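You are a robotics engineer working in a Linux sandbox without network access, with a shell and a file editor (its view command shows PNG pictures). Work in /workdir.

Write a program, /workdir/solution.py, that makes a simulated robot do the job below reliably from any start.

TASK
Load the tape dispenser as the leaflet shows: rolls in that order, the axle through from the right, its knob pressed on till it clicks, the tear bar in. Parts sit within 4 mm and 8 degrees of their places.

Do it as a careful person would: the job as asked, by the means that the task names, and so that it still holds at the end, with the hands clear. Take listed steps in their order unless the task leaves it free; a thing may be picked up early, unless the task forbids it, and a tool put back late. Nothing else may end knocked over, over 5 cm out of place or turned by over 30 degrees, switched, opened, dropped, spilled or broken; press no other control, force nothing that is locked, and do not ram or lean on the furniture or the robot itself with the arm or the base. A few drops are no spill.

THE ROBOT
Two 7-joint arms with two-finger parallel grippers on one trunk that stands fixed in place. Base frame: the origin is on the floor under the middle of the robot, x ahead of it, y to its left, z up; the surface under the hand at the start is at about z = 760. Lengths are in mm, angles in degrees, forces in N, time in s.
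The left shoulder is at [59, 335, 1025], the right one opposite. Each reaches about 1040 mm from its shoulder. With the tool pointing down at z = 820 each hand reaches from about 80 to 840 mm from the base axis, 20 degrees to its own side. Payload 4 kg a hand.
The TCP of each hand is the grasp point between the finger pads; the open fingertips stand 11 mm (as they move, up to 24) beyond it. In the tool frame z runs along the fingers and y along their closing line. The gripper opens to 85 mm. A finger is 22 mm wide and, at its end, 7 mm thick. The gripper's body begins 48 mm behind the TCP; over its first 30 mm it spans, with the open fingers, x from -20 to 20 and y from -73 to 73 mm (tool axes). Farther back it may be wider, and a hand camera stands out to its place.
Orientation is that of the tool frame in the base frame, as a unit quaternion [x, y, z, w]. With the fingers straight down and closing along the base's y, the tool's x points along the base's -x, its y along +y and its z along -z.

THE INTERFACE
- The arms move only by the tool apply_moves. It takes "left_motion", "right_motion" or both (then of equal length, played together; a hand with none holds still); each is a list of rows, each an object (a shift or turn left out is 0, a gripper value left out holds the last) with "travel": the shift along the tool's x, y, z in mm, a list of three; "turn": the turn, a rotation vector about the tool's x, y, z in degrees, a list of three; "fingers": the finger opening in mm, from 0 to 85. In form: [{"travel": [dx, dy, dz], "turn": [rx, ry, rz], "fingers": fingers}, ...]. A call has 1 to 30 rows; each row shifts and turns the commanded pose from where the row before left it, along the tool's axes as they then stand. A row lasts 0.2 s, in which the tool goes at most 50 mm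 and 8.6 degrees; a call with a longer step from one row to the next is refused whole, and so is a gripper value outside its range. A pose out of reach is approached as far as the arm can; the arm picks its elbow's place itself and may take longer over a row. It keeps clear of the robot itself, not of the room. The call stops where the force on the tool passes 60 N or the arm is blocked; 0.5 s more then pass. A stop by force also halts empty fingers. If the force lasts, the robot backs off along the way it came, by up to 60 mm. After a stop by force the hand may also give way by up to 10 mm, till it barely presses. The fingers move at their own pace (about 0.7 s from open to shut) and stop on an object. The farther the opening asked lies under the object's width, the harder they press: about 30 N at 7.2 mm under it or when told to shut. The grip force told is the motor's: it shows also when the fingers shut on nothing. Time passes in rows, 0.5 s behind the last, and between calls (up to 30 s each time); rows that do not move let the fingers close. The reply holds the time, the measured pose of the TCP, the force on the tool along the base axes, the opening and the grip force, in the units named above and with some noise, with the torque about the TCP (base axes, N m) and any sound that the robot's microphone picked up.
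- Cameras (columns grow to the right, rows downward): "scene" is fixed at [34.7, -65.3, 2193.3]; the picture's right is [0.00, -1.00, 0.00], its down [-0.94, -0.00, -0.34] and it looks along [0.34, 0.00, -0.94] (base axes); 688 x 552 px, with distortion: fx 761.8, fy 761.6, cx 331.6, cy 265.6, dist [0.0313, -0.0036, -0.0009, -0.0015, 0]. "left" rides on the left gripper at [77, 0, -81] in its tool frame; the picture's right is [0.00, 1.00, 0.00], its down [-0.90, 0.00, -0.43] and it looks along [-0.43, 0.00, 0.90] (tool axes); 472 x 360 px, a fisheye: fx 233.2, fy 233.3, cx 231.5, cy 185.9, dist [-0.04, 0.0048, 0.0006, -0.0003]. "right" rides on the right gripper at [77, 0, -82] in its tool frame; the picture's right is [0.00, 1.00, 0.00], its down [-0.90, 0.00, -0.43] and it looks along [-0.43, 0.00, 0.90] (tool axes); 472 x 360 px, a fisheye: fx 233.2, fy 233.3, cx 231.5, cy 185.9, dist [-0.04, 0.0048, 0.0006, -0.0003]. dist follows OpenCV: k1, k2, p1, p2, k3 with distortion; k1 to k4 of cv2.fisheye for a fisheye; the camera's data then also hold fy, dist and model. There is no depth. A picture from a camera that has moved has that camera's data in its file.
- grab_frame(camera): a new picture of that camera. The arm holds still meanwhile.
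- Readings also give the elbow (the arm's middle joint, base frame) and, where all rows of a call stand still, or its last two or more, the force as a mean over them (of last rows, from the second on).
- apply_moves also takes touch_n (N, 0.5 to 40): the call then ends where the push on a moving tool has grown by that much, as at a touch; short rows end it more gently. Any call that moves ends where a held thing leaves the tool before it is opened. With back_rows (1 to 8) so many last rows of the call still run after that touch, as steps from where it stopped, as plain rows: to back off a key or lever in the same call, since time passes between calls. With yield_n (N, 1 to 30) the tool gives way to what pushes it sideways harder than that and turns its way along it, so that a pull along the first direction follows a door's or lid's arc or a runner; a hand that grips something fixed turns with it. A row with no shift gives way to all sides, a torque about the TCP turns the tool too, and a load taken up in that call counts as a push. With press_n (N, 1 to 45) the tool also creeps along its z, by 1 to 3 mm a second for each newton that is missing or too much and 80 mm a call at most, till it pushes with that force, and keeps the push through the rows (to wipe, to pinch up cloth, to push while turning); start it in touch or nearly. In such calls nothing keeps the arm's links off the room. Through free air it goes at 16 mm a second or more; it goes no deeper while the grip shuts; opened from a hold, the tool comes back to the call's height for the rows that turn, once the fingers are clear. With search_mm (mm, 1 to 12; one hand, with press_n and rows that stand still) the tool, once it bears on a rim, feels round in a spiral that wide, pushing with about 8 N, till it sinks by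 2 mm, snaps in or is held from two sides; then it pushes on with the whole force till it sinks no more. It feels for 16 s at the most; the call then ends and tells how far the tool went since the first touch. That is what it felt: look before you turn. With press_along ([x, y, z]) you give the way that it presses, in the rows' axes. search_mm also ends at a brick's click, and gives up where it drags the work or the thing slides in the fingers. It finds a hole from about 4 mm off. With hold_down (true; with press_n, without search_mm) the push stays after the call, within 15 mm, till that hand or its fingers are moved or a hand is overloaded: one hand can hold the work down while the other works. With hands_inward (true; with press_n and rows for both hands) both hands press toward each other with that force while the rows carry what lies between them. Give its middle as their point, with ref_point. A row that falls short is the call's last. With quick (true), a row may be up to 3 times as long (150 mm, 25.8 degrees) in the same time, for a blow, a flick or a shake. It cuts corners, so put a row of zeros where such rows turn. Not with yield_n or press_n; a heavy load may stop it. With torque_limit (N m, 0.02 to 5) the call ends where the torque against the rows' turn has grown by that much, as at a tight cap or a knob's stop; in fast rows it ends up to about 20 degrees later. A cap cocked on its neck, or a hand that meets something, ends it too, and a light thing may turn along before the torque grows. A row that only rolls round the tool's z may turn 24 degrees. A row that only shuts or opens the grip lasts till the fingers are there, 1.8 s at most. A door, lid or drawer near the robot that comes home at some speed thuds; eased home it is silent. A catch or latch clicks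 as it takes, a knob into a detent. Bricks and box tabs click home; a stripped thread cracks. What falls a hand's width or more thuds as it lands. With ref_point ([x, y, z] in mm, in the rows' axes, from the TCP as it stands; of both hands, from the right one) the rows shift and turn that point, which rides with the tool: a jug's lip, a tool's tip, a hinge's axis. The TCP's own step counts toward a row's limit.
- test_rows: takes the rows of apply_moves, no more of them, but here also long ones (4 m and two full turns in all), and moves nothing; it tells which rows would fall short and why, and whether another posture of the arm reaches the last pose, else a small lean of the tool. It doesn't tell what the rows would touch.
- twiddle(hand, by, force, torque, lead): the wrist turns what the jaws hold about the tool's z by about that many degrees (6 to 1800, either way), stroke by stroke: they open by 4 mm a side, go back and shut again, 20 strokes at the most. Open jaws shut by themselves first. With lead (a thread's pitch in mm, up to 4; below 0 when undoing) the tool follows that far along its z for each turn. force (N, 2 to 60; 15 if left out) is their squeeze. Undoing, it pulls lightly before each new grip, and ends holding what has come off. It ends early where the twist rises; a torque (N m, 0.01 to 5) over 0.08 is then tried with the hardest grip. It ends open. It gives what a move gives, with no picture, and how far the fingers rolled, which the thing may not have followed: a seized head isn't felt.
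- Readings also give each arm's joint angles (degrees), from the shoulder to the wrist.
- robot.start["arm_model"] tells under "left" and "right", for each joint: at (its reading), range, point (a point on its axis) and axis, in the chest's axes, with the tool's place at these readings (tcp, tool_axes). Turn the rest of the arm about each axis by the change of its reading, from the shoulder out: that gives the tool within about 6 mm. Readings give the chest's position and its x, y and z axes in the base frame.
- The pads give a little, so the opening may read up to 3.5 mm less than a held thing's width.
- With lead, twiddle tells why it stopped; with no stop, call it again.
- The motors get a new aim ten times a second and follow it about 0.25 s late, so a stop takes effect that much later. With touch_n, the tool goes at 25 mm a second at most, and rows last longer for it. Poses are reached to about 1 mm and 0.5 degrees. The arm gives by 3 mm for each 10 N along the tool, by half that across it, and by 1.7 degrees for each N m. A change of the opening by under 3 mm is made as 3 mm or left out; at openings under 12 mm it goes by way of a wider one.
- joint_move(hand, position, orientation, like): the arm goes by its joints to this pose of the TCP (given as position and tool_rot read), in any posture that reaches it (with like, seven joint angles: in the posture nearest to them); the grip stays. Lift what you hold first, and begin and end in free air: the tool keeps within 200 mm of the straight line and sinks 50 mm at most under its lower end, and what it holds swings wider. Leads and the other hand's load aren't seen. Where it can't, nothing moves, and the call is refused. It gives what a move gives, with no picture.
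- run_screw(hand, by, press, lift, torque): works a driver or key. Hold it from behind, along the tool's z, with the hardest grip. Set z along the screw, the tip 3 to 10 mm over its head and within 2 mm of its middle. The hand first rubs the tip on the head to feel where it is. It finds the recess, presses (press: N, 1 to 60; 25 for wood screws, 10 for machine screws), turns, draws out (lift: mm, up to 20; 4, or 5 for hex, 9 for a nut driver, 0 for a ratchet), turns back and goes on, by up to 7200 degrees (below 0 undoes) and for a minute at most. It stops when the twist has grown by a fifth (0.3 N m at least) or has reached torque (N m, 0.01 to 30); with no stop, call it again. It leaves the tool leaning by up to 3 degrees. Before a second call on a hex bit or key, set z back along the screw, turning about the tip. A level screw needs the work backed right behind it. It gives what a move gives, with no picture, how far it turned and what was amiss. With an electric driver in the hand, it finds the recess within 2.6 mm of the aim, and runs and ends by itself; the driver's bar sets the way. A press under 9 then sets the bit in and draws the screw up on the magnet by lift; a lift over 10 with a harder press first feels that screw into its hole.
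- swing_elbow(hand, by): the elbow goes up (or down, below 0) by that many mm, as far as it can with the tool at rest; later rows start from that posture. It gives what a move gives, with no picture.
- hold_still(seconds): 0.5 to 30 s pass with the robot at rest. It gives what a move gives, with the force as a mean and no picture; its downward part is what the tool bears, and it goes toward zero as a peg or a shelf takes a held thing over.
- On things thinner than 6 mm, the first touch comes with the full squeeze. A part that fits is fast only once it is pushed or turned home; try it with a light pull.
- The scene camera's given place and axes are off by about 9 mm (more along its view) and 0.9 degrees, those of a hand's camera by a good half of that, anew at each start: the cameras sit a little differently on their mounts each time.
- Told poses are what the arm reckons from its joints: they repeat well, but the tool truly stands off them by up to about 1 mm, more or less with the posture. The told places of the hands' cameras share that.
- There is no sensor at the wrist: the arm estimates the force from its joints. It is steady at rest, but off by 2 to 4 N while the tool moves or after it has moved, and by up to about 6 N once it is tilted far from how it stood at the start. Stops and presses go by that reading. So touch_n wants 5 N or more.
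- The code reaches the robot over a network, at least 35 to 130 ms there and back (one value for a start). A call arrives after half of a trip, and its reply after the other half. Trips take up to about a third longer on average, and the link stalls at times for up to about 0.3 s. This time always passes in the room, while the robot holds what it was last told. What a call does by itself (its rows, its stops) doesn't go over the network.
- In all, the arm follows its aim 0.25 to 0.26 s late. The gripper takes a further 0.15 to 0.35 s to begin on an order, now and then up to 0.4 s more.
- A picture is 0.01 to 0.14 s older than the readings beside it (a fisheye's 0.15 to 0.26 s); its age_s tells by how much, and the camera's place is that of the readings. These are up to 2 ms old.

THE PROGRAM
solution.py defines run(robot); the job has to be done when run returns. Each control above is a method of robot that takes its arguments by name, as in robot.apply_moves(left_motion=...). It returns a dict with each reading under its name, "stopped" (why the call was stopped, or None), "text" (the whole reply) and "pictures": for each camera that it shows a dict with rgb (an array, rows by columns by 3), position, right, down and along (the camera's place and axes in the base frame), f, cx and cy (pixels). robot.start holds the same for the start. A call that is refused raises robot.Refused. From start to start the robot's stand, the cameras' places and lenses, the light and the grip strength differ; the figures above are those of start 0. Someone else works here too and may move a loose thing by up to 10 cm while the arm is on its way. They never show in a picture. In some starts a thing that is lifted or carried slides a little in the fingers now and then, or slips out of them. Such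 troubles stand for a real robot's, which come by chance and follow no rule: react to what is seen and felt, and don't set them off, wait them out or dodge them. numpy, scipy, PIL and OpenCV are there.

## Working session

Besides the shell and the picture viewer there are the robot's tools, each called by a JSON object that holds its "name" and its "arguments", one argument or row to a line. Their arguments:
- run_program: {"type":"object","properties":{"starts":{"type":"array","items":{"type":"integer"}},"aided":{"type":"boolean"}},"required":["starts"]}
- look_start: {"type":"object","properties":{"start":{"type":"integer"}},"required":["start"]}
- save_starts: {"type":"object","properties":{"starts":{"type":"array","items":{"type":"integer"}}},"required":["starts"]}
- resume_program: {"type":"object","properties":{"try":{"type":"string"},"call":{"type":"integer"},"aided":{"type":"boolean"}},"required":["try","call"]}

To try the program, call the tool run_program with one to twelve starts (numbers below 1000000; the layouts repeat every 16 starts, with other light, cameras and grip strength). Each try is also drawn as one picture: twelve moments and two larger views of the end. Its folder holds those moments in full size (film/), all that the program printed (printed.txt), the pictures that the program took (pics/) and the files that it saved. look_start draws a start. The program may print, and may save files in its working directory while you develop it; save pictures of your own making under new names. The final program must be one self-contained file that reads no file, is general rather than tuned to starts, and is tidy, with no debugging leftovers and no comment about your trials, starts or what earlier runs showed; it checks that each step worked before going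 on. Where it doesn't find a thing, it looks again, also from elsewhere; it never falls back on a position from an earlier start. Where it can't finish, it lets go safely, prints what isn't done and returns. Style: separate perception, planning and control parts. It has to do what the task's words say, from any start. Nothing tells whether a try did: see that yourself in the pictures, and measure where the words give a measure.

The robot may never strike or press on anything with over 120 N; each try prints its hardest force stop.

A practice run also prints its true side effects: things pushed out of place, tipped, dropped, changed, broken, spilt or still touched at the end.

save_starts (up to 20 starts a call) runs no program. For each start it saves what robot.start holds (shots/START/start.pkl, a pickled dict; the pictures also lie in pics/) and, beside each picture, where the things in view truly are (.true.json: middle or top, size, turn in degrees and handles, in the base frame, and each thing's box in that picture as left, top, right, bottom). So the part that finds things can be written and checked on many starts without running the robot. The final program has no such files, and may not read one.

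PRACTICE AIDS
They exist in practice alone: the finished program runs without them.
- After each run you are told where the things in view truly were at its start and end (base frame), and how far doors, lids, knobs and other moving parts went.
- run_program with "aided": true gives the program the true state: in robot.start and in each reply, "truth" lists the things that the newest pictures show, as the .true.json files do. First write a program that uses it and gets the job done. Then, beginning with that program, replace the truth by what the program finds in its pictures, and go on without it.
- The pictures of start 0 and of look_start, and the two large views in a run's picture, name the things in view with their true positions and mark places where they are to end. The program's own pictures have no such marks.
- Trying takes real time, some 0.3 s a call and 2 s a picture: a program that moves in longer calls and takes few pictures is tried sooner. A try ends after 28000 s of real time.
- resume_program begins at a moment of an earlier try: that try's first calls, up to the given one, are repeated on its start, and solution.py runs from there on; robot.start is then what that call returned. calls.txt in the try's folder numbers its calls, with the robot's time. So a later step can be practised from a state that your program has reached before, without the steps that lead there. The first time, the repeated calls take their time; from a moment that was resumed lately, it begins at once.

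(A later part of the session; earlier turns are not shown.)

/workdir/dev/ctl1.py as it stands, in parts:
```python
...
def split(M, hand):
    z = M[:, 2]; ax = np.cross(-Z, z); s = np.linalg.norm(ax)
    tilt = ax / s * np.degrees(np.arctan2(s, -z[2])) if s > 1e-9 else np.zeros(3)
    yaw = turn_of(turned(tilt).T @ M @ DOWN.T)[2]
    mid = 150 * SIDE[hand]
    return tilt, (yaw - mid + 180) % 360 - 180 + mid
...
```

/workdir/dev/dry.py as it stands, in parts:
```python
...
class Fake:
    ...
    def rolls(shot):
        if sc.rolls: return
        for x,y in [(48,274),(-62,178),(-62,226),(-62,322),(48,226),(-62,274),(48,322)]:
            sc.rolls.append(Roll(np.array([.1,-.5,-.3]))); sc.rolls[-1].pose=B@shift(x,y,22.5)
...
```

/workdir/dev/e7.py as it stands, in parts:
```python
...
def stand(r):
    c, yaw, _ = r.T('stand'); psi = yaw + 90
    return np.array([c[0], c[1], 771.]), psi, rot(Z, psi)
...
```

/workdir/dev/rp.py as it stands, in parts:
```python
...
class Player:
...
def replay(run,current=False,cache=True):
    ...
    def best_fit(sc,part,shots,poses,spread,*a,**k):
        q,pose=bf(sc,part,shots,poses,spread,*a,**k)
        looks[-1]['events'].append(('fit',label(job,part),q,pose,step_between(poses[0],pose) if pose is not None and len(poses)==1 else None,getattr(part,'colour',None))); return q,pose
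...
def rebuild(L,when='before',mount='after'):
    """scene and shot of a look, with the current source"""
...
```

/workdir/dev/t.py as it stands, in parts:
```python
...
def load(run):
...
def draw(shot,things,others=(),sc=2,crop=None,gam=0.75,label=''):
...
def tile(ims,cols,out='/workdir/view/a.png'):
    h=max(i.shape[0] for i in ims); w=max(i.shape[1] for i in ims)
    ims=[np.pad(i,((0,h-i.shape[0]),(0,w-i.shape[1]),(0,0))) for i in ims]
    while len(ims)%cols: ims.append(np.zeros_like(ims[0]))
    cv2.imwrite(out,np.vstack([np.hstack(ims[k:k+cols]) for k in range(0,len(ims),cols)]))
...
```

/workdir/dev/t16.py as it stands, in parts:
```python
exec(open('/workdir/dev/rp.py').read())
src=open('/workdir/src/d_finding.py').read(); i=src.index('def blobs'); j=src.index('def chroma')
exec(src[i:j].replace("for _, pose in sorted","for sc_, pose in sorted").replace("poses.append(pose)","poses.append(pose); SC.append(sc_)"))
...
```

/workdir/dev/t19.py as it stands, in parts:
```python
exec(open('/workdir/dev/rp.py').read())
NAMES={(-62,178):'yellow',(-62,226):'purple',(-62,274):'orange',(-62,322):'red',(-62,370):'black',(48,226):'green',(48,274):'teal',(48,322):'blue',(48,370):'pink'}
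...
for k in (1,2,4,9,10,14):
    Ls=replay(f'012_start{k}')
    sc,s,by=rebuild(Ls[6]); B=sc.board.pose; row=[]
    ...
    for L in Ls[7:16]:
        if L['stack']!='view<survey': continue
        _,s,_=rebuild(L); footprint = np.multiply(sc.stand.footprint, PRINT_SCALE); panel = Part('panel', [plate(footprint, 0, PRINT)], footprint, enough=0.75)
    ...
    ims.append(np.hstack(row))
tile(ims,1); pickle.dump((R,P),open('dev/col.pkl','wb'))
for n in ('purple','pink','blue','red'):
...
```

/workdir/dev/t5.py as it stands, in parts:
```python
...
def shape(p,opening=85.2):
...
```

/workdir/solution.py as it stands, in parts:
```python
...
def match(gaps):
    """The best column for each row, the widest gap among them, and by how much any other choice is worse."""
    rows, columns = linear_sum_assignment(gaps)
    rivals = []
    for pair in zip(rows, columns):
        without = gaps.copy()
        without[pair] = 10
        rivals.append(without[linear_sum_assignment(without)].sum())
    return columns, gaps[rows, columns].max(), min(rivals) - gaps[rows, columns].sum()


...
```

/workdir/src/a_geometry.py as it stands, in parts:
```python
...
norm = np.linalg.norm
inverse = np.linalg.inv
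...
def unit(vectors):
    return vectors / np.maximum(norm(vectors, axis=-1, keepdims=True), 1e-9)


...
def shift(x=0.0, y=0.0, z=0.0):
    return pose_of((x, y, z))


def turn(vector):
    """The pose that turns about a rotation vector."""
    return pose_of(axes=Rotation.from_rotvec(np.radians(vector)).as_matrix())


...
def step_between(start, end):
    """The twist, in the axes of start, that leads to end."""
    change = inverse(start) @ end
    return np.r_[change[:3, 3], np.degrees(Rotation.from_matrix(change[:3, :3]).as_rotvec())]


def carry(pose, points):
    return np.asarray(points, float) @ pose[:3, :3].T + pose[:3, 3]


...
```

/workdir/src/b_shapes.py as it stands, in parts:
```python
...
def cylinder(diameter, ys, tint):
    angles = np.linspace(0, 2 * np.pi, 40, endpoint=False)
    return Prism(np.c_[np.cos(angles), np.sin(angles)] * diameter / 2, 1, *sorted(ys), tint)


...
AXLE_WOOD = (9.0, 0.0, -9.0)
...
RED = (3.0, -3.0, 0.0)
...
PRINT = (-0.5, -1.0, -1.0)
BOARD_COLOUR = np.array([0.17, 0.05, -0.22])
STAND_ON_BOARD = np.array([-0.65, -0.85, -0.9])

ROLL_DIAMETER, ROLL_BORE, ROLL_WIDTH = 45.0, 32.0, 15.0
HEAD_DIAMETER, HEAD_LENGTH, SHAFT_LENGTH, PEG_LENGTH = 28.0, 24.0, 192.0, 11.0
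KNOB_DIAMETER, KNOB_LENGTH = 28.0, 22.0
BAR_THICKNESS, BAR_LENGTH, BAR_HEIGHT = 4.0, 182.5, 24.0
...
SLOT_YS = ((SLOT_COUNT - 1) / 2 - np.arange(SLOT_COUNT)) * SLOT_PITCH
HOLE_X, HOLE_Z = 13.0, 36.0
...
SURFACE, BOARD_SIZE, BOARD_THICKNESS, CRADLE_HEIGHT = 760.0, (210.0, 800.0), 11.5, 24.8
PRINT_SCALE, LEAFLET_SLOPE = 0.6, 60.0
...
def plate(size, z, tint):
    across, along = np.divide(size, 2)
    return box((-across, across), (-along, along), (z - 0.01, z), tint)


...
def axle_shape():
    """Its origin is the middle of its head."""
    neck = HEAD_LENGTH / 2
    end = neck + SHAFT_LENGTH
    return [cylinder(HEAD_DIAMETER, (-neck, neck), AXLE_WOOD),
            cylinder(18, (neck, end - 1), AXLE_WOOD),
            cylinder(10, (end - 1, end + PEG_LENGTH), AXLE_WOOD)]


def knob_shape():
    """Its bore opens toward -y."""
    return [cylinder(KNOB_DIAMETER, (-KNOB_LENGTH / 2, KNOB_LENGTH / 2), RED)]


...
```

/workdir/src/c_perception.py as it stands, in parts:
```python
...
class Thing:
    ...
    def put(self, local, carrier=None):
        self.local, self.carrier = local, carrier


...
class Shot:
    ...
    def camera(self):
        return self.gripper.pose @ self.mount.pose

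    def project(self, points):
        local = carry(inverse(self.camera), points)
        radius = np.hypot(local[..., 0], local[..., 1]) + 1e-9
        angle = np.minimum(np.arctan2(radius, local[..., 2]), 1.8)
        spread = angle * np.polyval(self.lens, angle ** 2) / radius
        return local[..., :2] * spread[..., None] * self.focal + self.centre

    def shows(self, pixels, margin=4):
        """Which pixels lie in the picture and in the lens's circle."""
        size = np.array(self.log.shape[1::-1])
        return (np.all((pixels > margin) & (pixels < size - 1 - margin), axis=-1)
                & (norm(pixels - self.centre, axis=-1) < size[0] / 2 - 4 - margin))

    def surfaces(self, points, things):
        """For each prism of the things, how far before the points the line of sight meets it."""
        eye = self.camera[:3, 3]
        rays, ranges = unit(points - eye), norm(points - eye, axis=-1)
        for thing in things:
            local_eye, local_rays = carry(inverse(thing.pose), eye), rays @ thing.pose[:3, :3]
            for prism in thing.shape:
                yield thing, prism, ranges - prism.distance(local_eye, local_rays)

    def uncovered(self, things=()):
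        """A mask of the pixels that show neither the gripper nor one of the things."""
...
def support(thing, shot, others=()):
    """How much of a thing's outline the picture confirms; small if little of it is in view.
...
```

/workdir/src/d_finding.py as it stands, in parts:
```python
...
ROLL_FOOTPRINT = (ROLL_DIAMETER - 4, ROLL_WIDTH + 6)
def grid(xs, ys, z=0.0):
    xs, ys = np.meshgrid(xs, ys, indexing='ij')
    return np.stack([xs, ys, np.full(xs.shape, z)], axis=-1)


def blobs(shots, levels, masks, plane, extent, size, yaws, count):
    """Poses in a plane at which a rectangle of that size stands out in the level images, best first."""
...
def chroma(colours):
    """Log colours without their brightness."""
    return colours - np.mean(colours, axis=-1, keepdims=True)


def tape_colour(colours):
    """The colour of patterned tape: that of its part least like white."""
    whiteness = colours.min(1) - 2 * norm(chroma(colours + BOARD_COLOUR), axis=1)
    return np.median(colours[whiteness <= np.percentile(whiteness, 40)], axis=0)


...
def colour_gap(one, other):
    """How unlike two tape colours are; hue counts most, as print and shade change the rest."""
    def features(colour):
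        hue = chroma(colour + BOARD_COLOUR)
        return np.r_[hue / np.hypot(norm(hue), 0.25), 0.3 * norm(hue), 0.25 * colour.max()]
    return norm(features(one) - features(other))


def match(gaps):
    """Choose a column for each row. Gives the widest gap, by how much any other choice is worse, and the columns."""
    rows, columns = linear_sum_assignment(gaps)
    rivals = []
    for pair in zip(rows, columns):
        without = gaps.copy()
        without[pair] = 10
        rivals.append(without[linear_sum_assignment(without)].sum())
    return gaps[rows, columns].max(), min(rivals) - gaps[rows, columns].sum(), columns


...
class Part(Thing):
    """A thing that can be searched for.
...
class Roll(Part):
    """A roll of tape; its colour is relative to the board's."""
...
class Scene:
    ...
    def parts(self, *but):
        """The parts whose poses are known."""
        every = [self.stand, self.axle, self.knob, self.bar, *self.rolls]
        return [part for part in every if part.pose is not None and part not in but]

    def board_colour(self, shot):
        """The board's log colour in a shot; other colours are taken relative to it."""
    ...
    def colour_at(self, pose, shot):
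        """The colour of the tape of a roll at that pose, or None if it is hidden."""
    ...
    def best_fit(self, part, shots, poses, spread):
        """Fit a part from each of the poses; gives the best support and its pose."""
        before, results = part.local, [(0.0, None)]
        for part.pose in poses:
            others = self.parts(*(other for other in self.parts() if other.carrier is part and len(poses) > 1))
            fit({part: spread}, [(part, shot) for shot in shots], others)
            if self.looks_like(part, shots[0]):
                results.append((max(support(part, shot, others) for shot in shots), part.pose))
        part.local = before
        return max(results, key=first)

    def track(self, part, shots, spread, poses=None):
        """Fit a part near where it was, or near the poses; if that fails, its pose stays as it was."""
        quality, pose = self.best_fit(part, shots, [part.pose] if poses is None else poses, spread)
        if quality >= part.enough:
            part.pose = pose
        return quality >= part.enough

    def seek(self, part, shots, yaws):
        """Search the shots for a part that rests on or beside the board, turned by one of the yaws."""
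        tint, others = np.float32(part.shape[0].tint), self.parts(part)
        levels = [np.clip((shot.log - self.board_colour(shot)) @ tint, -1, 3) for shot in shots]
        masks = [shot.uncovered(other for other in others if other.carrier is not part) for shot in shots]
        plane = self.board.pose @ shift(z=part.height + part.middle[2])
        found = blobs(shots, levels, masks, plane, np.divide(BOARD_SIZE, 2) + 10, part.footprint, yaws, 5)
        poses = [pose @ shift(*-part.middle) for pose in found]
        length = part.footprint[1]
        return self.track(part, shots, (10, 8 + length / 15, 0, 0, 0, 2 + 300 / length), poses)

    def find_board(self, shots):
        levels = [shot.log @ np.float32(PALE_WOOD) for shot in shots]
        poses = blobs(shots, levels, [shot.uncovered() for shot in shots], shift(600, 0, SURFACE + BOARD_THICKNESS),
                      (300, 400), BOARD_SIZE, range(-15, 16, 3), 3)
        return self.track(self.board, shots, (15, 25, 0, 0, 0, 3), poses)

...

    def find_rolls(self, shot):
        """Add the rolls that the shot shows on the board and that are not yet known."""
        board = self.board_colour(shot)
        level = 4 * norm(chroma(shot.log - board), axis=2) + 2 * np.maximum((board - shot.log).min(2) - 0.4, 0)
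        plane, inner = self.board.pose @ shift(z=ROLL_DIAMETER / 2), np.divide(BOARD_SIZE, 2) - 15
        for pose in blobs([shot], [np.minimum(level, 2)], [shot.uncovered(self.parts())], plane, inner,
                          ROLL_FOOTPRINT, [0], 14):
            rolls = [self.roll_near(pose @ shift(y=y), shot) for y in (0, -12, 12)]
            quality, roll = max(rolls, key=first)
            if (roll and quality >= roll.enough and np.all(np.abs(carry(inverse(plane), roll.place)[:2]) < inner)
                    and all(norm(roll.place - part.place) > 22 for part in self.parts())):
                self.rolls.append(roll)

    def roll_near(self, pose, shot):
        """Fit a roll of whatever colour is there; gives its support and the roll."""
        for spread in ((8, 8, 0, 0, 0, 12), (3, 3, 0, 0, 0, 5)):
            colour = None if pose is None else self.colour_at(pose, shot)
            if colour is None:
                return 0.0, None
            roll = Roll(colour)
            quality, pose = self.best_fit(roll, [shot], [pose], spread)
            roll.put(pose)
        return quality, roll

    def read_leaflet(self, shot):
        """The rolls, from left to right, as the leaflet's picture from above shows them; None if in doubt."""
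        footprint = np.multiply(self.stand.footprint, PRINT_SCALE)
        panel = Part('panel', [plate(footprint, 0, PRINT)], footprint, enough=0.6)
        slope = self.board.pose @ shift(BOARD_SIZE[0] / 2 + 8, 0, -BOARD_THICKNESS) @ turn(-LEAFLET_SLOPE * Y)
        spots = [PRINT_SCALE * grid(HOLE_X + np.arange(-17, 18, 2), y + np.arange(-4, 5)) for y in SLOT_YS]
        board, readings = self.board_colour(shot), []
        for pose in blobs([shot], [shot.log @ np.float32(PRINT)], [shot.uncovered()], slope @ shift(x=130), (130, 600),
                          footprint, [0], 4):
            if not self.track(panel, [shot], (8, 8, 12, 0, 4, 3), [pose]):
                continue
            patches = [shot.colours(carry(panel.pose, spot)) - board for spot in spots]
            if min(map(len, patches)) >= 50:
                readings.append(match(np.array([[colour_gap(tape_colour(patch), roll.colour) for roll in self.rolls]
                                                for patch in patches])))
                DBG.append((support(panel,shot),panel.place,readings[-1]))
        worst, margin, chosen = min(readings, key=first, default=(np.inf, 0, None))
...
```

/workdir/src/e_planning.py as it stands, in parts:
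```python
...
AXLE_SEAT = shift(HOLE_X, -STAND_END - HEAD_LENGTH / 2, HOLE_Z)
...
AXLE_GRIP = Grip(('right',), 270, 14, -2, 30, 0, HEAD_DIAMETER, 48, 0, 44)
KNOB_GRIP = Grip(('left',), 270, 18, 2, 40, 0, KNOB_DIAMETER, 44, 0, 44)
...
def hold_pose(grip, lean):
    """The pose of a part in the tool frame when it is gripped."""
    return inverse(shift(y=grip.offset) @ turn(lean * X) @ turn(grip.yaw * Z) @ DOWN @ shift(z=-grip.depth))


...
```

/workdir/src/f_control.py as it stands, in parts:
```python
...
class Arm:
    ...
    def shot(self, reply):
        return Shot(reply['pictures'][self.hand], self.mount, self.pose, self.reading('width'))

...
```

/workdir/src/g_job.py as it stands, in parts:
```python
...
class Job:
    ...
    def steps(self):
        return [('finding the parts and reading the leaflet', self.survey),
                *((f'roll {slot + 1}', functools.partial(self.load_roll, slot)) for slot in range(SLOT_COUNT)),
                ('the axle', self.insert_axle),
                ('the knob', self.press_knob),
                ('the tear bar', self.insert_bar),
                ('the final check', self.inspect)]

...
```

View /workdir/view/a.png

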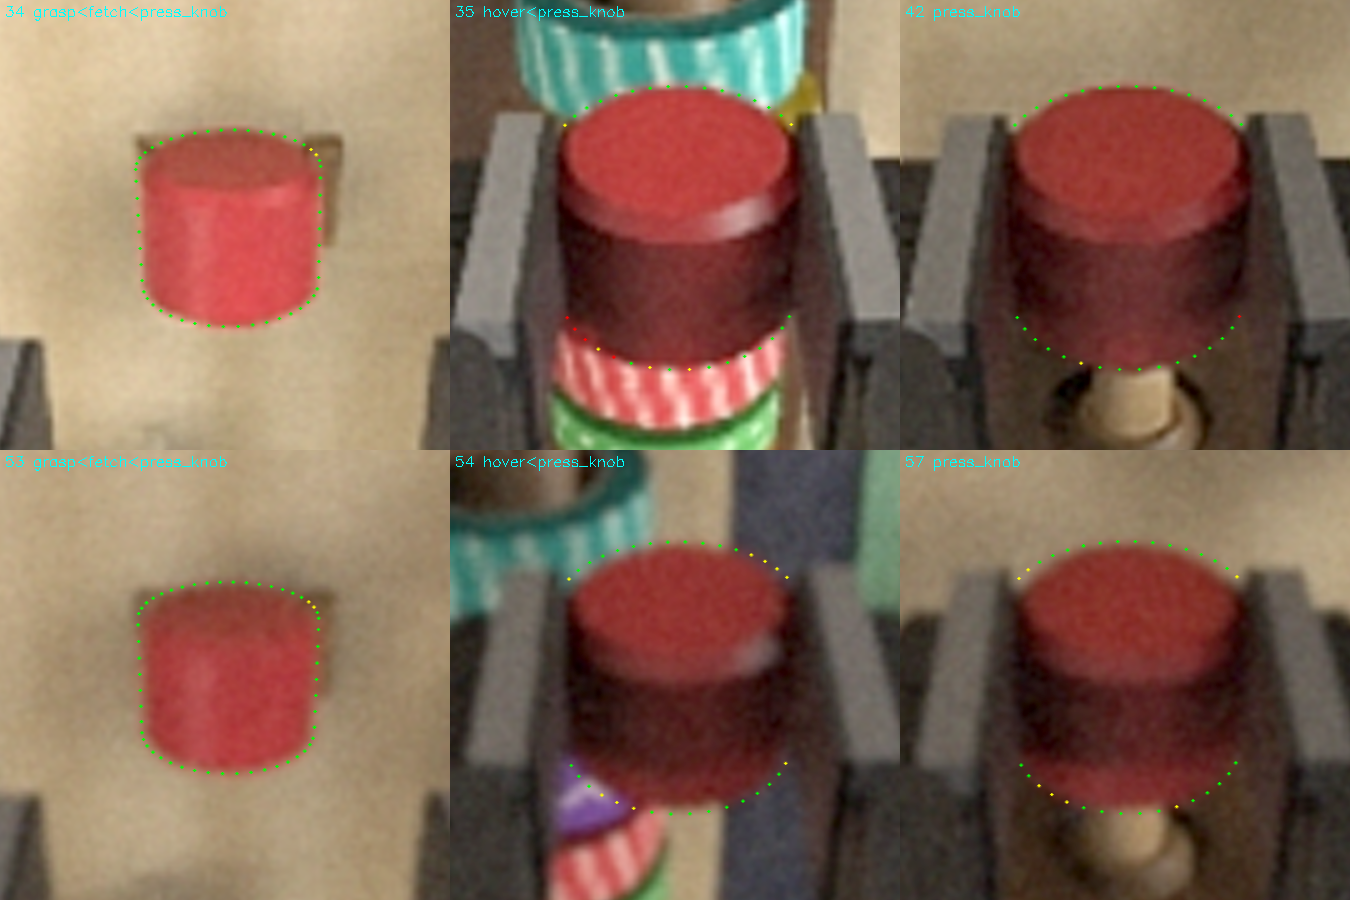

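```bash
cd /workdir && python3 -c "
import json,glob
d=json.load(open(glob.glob('/workdir/shots/0/pics/*scene.true.json')[0]))
d=d if isinstance(d,list) else d.get('things',d)
for t in d:
    if any(k in str(t) for k in ('knob','axle','tear','stand','red tape')): print(t)" 2>&1 | cut -c1-300
```

```text
{'name': 'red tape roll', 'centre': [513.0, 192.0, 794.0], 'size': [45.0, 45.0, 15.0], 'yaw': 0.0, 'tilt': 90, 'foot_top_z': [769.0, 818.0], 'box': [188, 252, 200, 276]}
{'name': 'wooden axle', 'centre': [513.0, -390.0, 796.0], 'size': [28.0, 28.0, 227.0], 'yaw': 0.0, 'tilt': 90, 'foot_top_z': [781.0, 810.0], 'box': [435, 255, 554, 269]}
{'name': 'tear bar', 'centre': [500.0, -150.0, 783.0], 'size': [183.0, 4.0, 24.0], 'yaw': -90.0, 'tilt': 0, 'foot_top_z': [771.0, 795.0], 'box': [323, 268, 417, 274]}
{'name': 'red axle knob', 'centre': [514.0, -10.0, 785.0], 'size': [28.0, 28.0, 22.0], 'yaw': 180.0, 'tilt': 90, 'foot_top_z': [770.0, 800.0], 'box': [292, 257, 304, 272]}
{'name': 'tape stand', 'centre': [607.0, -110.0, 799.0], 'size': [191.0, 86.0, 56.0], 'yaw': -90.0, 'tilt': 0, 'foot_top_z': [771.0, 827.0], 'box': [300, 197, 365, 243]}
```

```bash
cd /workdir && cat > dev/t20.py <<'E'
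exec(open('/workdir/dev/rp.py').read())
ims=[]
def ax(c):
    s=axle_shape(); return [cylinder(28,(-12+c,12),AXLE_WOOD),cylinder(28-2*c,(-12,-12+c+1.01),AXLE_WOOD)]+s[1:]
def kn(c): return [cylinder(28,(-11,11-c),RED),cylinder(28-2*c,(11-c-1.01,11),RED)]
for k in (1,14):
    Ls=replay(f'012_start{k}'); n=0
    for L in Ls:
        sc,s,by=rebuild(L,'after'); st=L['stack']; out=[]
        if st=='press_knob' or st=='hover<press_knob' and n==0 or st=='grasp<fetch<press_knob':
            n+=st[0]=='h'
            if st[0]!='g': sc.knob.local=hold_pose(KNOB_GRIP,0)
            p0=sc.knob.pose
            for c in (1.5,2,2.5,3):
                sc.knob.shape=kn(c); q,p=sc.best_fit(sc.knob,[s],[p0],(2*(st[0]=='g'),5,5,0,0,0)); out.append(f'{q:.2f}{step_between(p0,p)[1:3].round(1)}')
            print(k,st,*out)
        if st in('grasp<fetch<insert_axle','hover<insert_axle','insert_axle') or st=='grasp<press_knob' and n==1:
            sp={'g':(3,5,0,0,0,2),'h':(0,6,3,6,0,1.5),'i':(0,6,0,0,0,0)}[st[0]]
            if st[0]=='h': sc.axle.local=hold_pose(AXLE_GRIP,0)
            if st=='grasp<press_knob': n=2; sp=(0,6,0,0,0,0); sc.axle.local=AXLE_SEAT
            if st[0]=='i': sc.axle.local=AXLE_SEAT
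            p0=sc.axle.pose
            for c in (0.01,1.5,2,3):
                sc.axle.shape=ax(c); q,p=sc.best_fit(sc.axle,[s],[p0],sp); out.append(f'{q:.2f}{step_between(p0,p)[np.array(sp)>0].round(1)}')
            print(k,st,*out)
            sc.axle.shape=ax(2); sc.axle.pose=sc.best_fit(sc.axle,[s],[p0],sp)[1]
            im=draw(s,[sc.axle],sc.parts(),sc=4); c=(s.project(sc.axle.place)*4).astype(int); ims.append(im[max(c[1]-220,0):c[1]+260,c[0]-220:c[0]+220])
tile(ims,4)
E
python3 dev/t20.py
```

```text
1 grasp<fetch<insert_axle 0.62[-0.1  0.2 -0.1] 0.66[-0.2 -0.9 -0.1] 0.67[-0.3 -1.3 -0.2] 0.66[-0.4 -1.8 -0.2]
1 hover<insert_axle 0.61[ 1.4 -0.6 -0.7  0. ] 0.71[-1.9 -2.1 -0.4  0.1] 0.71[-1.8 -1.5 -0.6  0.1] 0.71[-1.   0.2 -1.4  0.1]
1 insert_axle 0.70[2.] 0.69[0.6] 0.65[0.1] 0.65[-0.6]
1 grasp<fetch<press_knob 0.81[-1.1 -2.5] 0.81[-0.7 -2. ] 0.82[-0.2 -1.3] 0.82[ 0.4 -0.5]
1 hover<press_knob 0.66[-0.8 -1.2] 0.65[ 0.1 -0.3] 0.65[0.9 0.4] 0.64[1.6 1.1]
1 grasp<press_knob 0.72[2.] 0.71[0.6] 0.68[0.2] 0.67[-0.6]
1 press_knob 0.70[-1.1 -1.7] 0.71[-0.1 -0.7] 0.69[ 0.6 -0. ] 0.67[1.3 0.7]
14 grasp<fetch<insert_axle 0.64[-0.2  0.2 -0.2] 0.69[-0.2 -1.2 -0.1] 0.70[-0.2 -1.6 -0.2] 0.67[-0.2 -2.1 -0.1]
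14 hover<insert_axle 0.67[ 0.5 -0.9 -0.   0.4] 0.77[-2.7 -2.2  0.5  0.4] 0.77[-2.5 -1.6 -0.2  0.4] 0.76[-1.7  0.1 -1.7  0.4]
14 insert_axle 0.73[2.] 0.75[0.6] 0.73[0.2] 0.70[-0.5]
14 grasp<fetch<press_knob 0.75[-0.6 -1.3] 0.75[-0.4 -0.9] 0.75[-0.  -0.5] 0.76[0.4 0.1]
14 hover<press_knob 0.79[-3.1 -4.2] 0.79[-2.2 -3.4] 0.79[-1.4 -2.6] 0.79[-0.5 -1.7]
14 grasp<press_knob 0.74[2.] 0.76[0.6] 0.72[0.1] 0.70[-0.6]
14 press_knob 0.78[-2.7 -4. ] 0.77[-1.7 -3.1] 0.76[-1.1 -2.4] 0.74[-0.4 -1.7]
```

View /workdir/view/a.png

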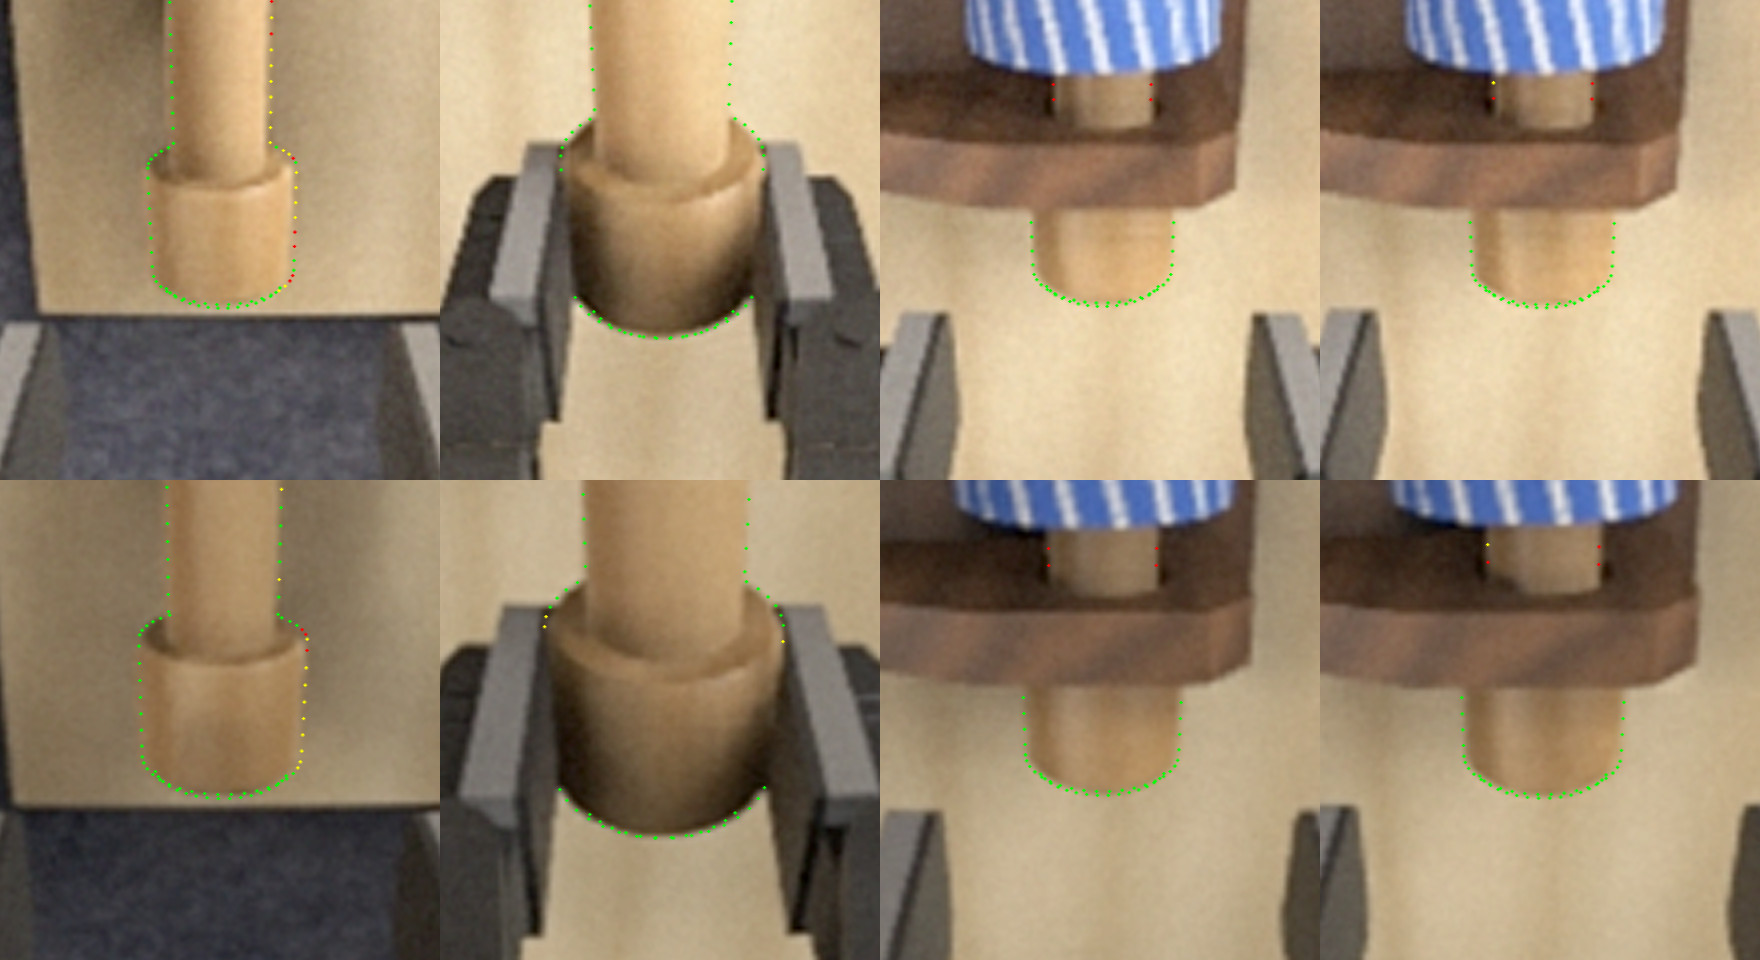

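```bash
cd /workdir && python3 - <<'E'
s=open('src/b_shapes.py').read()
s=s.replace("KNOB_DIAMETER, KNOB_LENGTH = 28.0, 22.0","KNOB_DIAMETER, KNOB_LENGTH, CHAMFER = 28.0, 22.0, 2.2")
s=s.replace("""    return [cylinder(HEAD_DIAMETER, (-neck, neck), AXLE_WOOD),
""","""    return [cylinder(HEAD_DIAMETER, (CHAMFER - neck, neck), AXLE_WOOD),
            cylinder(HEAD_DIAMETER - 2 * CHAMFER, (-neck, 2 * CHAMFER - neck), AXLE_WOOD),
""")
s=s.replace("""    return [cylinder(KNOB_DIAMETER, (-KNOB_LENGTH / 2, KNOB_LENGTH / 2), RED)]""","""    half = KNOB_LENGTH / 2
    return [cylinder(KNOB_DIAMETER, (-half, half - CHAMFER), RED),
            cylinder(KNOB_DIAMETER - 2 * CHAMFER, (half - 2 * CHAMFER, half), RED)]""")
s=s.replace("STAND_ON_BOARD =","PAPER_ON_BOARD = 0.3 - BOARD_COLOUR\nSTAND_ON_BOARD =")
open('src/b_shapes.py','w').write(s)

s=open('src/d_finding.py').read()
i=s.index('    def seek(self'); j=s.index('    def find_board')
s=s[:i]+'''    def seek(self, part, shots, yaws, steepness=0.6):
        """Search the shots for a part that rests on or beside the board, turned by one of the yaws.

        Gives the best support and its pose. Only places that are seen whole and steeply enough count.
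        """
        tint, others = np.float32(part.shape[0].tint), self.parts(part)
        levels = [np.clip((shot.log - self.board_colour(shot)) @ tint, -1, 3) for shot in shots]
        masks = [shot.uncovered(other for other in others if other.carrier is not part) for shot in shots]
        plane, length = self.board.pose @ shift(z=part.height + part.middle[2]), part.footprint[1]
        poses = [pose @ shift(*-part.middle)
                 for pose in blobs(shots, levels, masks, plane, np.divide(BOARD_SIZE, 2) + 10, part.footprint, yaws, 5)
                 if any(shot.overlooks(carry(pose, np.outer((-0.5, 0.5), length * Y)), steepness) for shot in shots)]
        return self.best_fit(part, shots, poses, (10, 8 + length / 15, 0, 0, 0, 2 + 300 / length))

'''+s[j:]
i=s.index('    def find_rolls(self, shot):')
s=s[:i]+'''    def find_rolls(self, shot):
        """Add the rolls that stand on the board right under the camera; true if there was a new one."""
        board, known = self.board_colour(shot), len(self.rolls)
        level = 4 * norm(chroma(shot.log - board), axis=2) + 2 * np.maximum((board - shot.log).min(2) - 0.4, 0)
        plane, inner = self.board.pose @ shift(z=ROLL_DIAMETER / 2), np.divide(BOARD_SIZE, 2) - 15
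        for pose in blobs([shot], [np.minimum(level, 2)], [shot.uncovered(self.parts())], plane, inner,
                          ROLL_FOOTPRINT, [0], 14):
            if abs(unit(shot.camera[:3, 3] - pose[:3, 3]) @ plane[:3, 1]) > 0.37:
                continue
            roll = self.roll_near(pose, shot)
            if (roll and np.all(np.abs(carry(inverse(plane), roll.place)[:2]) < inner)
                    and all(norm(roll.place - part.place) > 22 for part in self.parts())):
                self.rolls.append(roll)
        return len(self.rolls) > known

    def roll_near(self, pose, shot):
        """The roll, of whatever colour, that stands about there; or None."""
        for spread, enough in (((8, 10, 0, 0, 0, 12), 0.3), ((3, 3, 0, 0, 0, 5), 0.55)):
            colour = self.colour_at(pose, shot)
            if colour is None:
                return None
            roll = Roll(colour)
            quality, pose = self.best_fit(roll, [shot], [pose], spread)
            if quality < enough:
                return None
        roll.put(pose)
        return roll

    def read_leaflet(self, shot):
        """The rolls, from left to right, as the leaflet's picture from above shows them; None if in doubt."""
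        footprint = np.multiply(self.stand.footprint, PRINT_SCALE)
        panel = Part('panel', [plate(footprint, 0, PRINT)], footprint, enough=0.6)
        slope = self.board.pose @ shift(BOARD_SIZE[0] / 2 + 8, 0, -BOARD_THICKNESS) @ turn(-LEAFLET_SLOPE * Y)
        poses = blobs([shot], [shot.log @ np.float32(PRINT)], [shot.uncovered()], slope @ shift(x=130), (130, 600),
                      footprint, [0], 4)
        if not self.track(panel, [shot], (8, 8, 12, 0, 4, 3), poses):
            return None
        margins = grid(footprint[0] / 2 * np.array([-1.3, -1.2, 1.2, 1.3]), np.arange(-50, 50, 2))
        spots = [PRINT_SCALE * grid(HOLE_X + np.arange(-17, 18, 2), y + np.arange(-4, 5)) for y in SLOT_YS]
        paper, *patches = (shot.colours(carry(panel.pose, points)) for points in (margins, *spots))
        if min(map(len, (paper, *patches))) < 50:
            return None
        colours = [tape_colour(patch - np.median(paper, axis=0) + PAPER_ON_BOARD) for patch in patches]
        chosen, worst, margin = match(np.array([[colour_gap(colour, roll.colour) for roll in self.rolls]
                                                for colour in colours]))
        DBG.append((support(panel,shot),panel.place,(worst,margin,chosen)))
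        return [self.rolls[index] for index in chosen] if worst < 0.4 and margin > 0.1 else None
'''
s=s.replace('''    """Choose a column for each row. Gives the widest gap, by how much any other choice is worse, and the columns."""''','''    """The best column for each row, the widest gap among them, and by how much any other choice is worse."""''')
s=s.replace("    return gaps[rows, columns].max(), min(rivals) - gaps[rows, columns].sum(), columns","    return columns, gaps[rows, columns].max(), min(rivals) - gaps[rows, columns].sum()")
s=s.replace('''        before, results = part.local, [(0.0, None)]
        for part.pose in poses:
            others = self.parts(*(other for other in self.parts() if other.carrier is part and len(poses) > 1))
''','''        before, results = part.local, [(0.0, None)]
        for part.pose in poses:
            others = self.parts()
''')
open('src/d_finding.py','w').write(s)

s=open('src/c_perception.py').read()
s=s.replace('''    def surfaces(self, points''','''    def overlooks(self, points, steepness):
        """Whether all the points are in the picture, with the sine of the view's slope at least steepness."""
        return self.shows(self.project(points)).all() and unit(self.camera[:3, 3] - points)[:, 2].min() >= steepness

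    def surfaces(self, points''')
open('src/c_perception.py','w').write(s)
E
cat > dev/t18.py <<'E'
exec(open('/workdir/dev/rp.py').read())
NAMES={(-62,178):'yellow',(-62,226):'purple',(-62,274):'orange',(-62,322):'red',(-62,370):'black',(48,226):'green',(48,274):'teal',(48,322):'blue',(48,370):'pink'}
def nm(sc,r):
    p=carry(inverse(sc.board.pose),r.place)[:2]; k=min(NAMES,key=lambda k:norm(p-k)); return NAMES[k] if norm(p-k)<9 else f'?{p.round()}'
R,P=pickle.load(open('dev/col.pkl','rb'))
for k in (1,2,4,9,10,14):
    Ls=replay(f'012_start{k}')
    sc,s,by=rebuild(Ls[6]); t=time.process_time(); sc.find_rolls(s); print(k,round(time.process_time()-t,1),[f'{nm(sc,r)} {support(r,s,sc.parts()):.2f}' for r in sc.rolls])
    sc.rolls=[]
    for (x,y),n in NAMES.items():
        r=Roll(R[1 if (k,n)==(4,'pink') else k,n]); r.pose=sc.board.pose@shift(x,y,22.5); sc.rolls.append(r)
    for L in Ls[7:16]:
        if L['stack']=='view<survey':
            DBG=[]; _,s,_=rebuild(L); o=sc.read_leaflet(s)
            for q,p,(w,m,c) in DBG: print('      ',bool(o),round(q,2),carry(inverse(sc.board.pose),p).round(),round(w,2),round(m,2),[nm(sc,sc.rolls[i])[:3] for i in c])
E
python3 dev/t18.py
```

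```text
1 1.1 ['purple 0.74', 'yellow 0.74', 'red 0.76', 'orange 0.75', 'teal 0.65', 'green 0.68', 'blue 0.78']
       True 0.85 [144. 254.  43.] 0.16 0.16 ['tea', 'yel', 'pur', 'red', 'gre', 'ora', 'blu']
2 1.2 ['blue 0.75', 'purple 0.78', 'yellow 0.70', 'teal 0.61', 'red 0.84', 'green 0.70', 'orange 0.76']
       True 0.82 [145. 254.  43.] 0.21 0.21 ['tea', 'yel', 'pur', 'red', 'gre', 'ora', 'blu']
       True 0.85 [144. 258.  44.] 0.14 0.27 ['tea', 'yel', 'pur', 'red', 'gre', 'ora', 'blu']
       False 0.62 [ 204. -174.   98.] 1.68 0.0 ['red', 'gre', 'pin', 'pur', 'yel', 'bla', 'ora']
4 1.1 ['yellow 0.76', 'purple 0.76', 'green 0.85', 'teal 0.66', 'blue 0.79', 'red 0.77', 'orange 0.74']
       True 0.84 [142. 259.  44.] 0.14 0.21 ['tea', 'yel', 'pur', 'red', 'gre', 'ora', 'blu']
       True 0.84 [141. 261.  45.] 0.18 0.19 ['tea', 'yel', 'pur', 'red', 'gre', 'ora', 'blu']
9 1.1 ['yellow 0.78', 'purple 0.75', 'orange 0.75', 'red 0.77', 'blue 0.73', 'teal 0.61', 'green 0.75']
       True 0.84 [143. 254.  44.] 0.17 0.17 ['tea', 'yel', 'pur', 'red', 'gre', 'ora', 'blu']
       True 0.82 [143. 259.  43.] 0.18 0.19 ['tea', 'yel', 'pur', 'red', 'gre', 'ora', 'blu']
       True 0.84 [143. 252.  44.] 0.19 0.18 ['tea', 'yel', 'pur', 'red', 'gre', 'ora', 'blu']
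10 1.1 ['yellow 0.65', 'purple 0.76', 'red 0.79', 'blue 0.78', 'teal 0.64', 'orange 0.73', 'green 0.73']
       True 0.84 [148. 255.  43.] 0.15 0.17 ['tea', 'yel', 'pur', 'red', 'gre', 'ora', 'blu']
       True 0.83 [148. 259.  42.] 0.17 0.24 ['tea', 'yel', 'pur', 'red', 'gre', 'ora', 'blu']
       False 0.62 [ 203. -174.   97.] 1.7 0.0 ['bla', 'pur', 'pin', 'yel', 'ora', 'gre', 'red']
14 1.0 ['yellow 0.75', 'purple 0.76', 'teal 0.73', 'blue 0.71', 'orange 0.81', 'green 0.72', 'red 0.82']
       True 0.8 [147. 255.  43.] 0.2 0.2 ['tea', 'yel', 'pur', 'red', 'gre', 'ora', 'blu']
       True 0.83 [147. 260.  42.] 0.17 0.21 ['tea', 'yel', 'pur', 'red', 'gre', 'ora', 'blu']
```

```bash
cd /workdir && cat > dev/t21.py <<'E'
exec(open('/workdir/dev/rp.py').read())
R,P=pickle.load(open('dev/col.pkl','rb')); R[4,'pink']=R[1,'pink']
N='teal yellow purple red green orange blue pink black'.split()
NAMES={(-62,178):'yellow',(-62,226):'purple',(-62,274):'orange',(-62,322):'red',(-62,370):'black',(48,226):'green',(48,274):'teal',(48,322):'blue',(48,370):'pink'}
G=[]
for k in (1,2,4,9,10,14):
    for L in replay(f'012_start{k}'):
        if L['stack'].startswith('grasp<fetch<load'):
            sc,s,by=rebuild(L,'after')
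            for e in L['events']:
                if e[0]=='fit' and e[1].startswith('roll') and e[3] is not None and by[e[1]].carrier is None or False: pass
            sc,s,by=rebuild(L,'before'); tool=L['tool'][:3,3]
            r=min([r for r in sc.rolls if not r.carrier],key=lambda r:norm(r.place-tool)); p=carry(inverse(sc.board.pose),r.place)[:2]; key=min(NAMES,key=lambda k:norm(p-k))
            c=sc.colour_at(r.pose,s)
            if c is not None and norm(p-key)<8: G.append((k,NAMES[key],c))
print(len(G))
for a,b in ((0.3,0.25),(0.6,0.25),(0.3,0.5),(0.6,0.5),(0.9,0.5),(0.6,0.8),(1,1)):
    def gap(one,other):
        def f(c):
            hue=chroma(c+BOARD_COLOUR); return np.r_[hue/np.hypot(norm(hue),0.25),a*norm(hue),b*c.max()]
        return norm(f(one)-f(other))
    W=[];M=[]
    for (k,i),(paper,board,pat) in P.items():
        g=np.array([[gap(tape_colour(p-paper+PAPER_ON_BOARD),R[k,n]) for n in N] for p in pat]); c,w,m=match(g); W.append(w); M.append(m if (c==np.arange(7)).all() else -m)
    own=[gap(c,R[k,n]) for k,n,c in G]; riv=[(min((gap(c,R[k,m])-gap(c,R[k,n]),m) for m in N if m!=n),n) for k,n,c in G]
    print(a,b,'worst %.2f margin %.2f'%(max(W),min(M)),'| own %.2f'%max(own),[(round(x[0][0],2),x[1],x[0][1]) for x in sorted(riv)[:3]])
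E
python3 dev/t21.py | sed 's/np.float64//g'
```

```text
26
0.3 0.25 worst 0.20 margin 0.16 | own 0.13 [((0.23), 'red', 'pink'), ((0.25), 'yellow', 'orange'), ((0.25), 'red', 'pink')]
0.6 0.25 worst 0.27 margin 0.14 | own 0.20 [((0.23), 'yellow', 'orange'), ((0.25), 'orange', 'yellow'), ((0.25), 'yellow', 'orange')]
0.3 0.5 worst 0.25 margin 0.16 | own 0.18 [((0.2), 'red', 'pink'), ((0.21), 'yellow', 'orange'), ((0.22), 'orange', 'yellow')]
0.6 0.5 worst 0.29 margin 0.14 | own 0.20 [((0.21), 'yellow', 'orange'), ((0.21), 'yellow', 'orange'), ((0.21), 'orange', 'yellow')]
0.9 0.5 worst 0.38 margin 0.10 | own 0.28 [((0.19), 'yellow', 'orange'), ((0.2), 'orange', 'yellow'), ((0.21), 'yellow', 'orange')]
0.6 0.8 worst 0.34 margin 0.14 | own 0.28 [((0.17), 'yellow', 'orange'), ((0.17), 'yellow', 'orange'), ((0.17), 'orange', 'yellow')]
1 1 worst 0.47 margin 0.07 | own 0.35 [((0.14), 'yellow', 'orange'), ((0.15), 'yellow', 'orange'), ((0.15), 'orange', 'yellow')]
```

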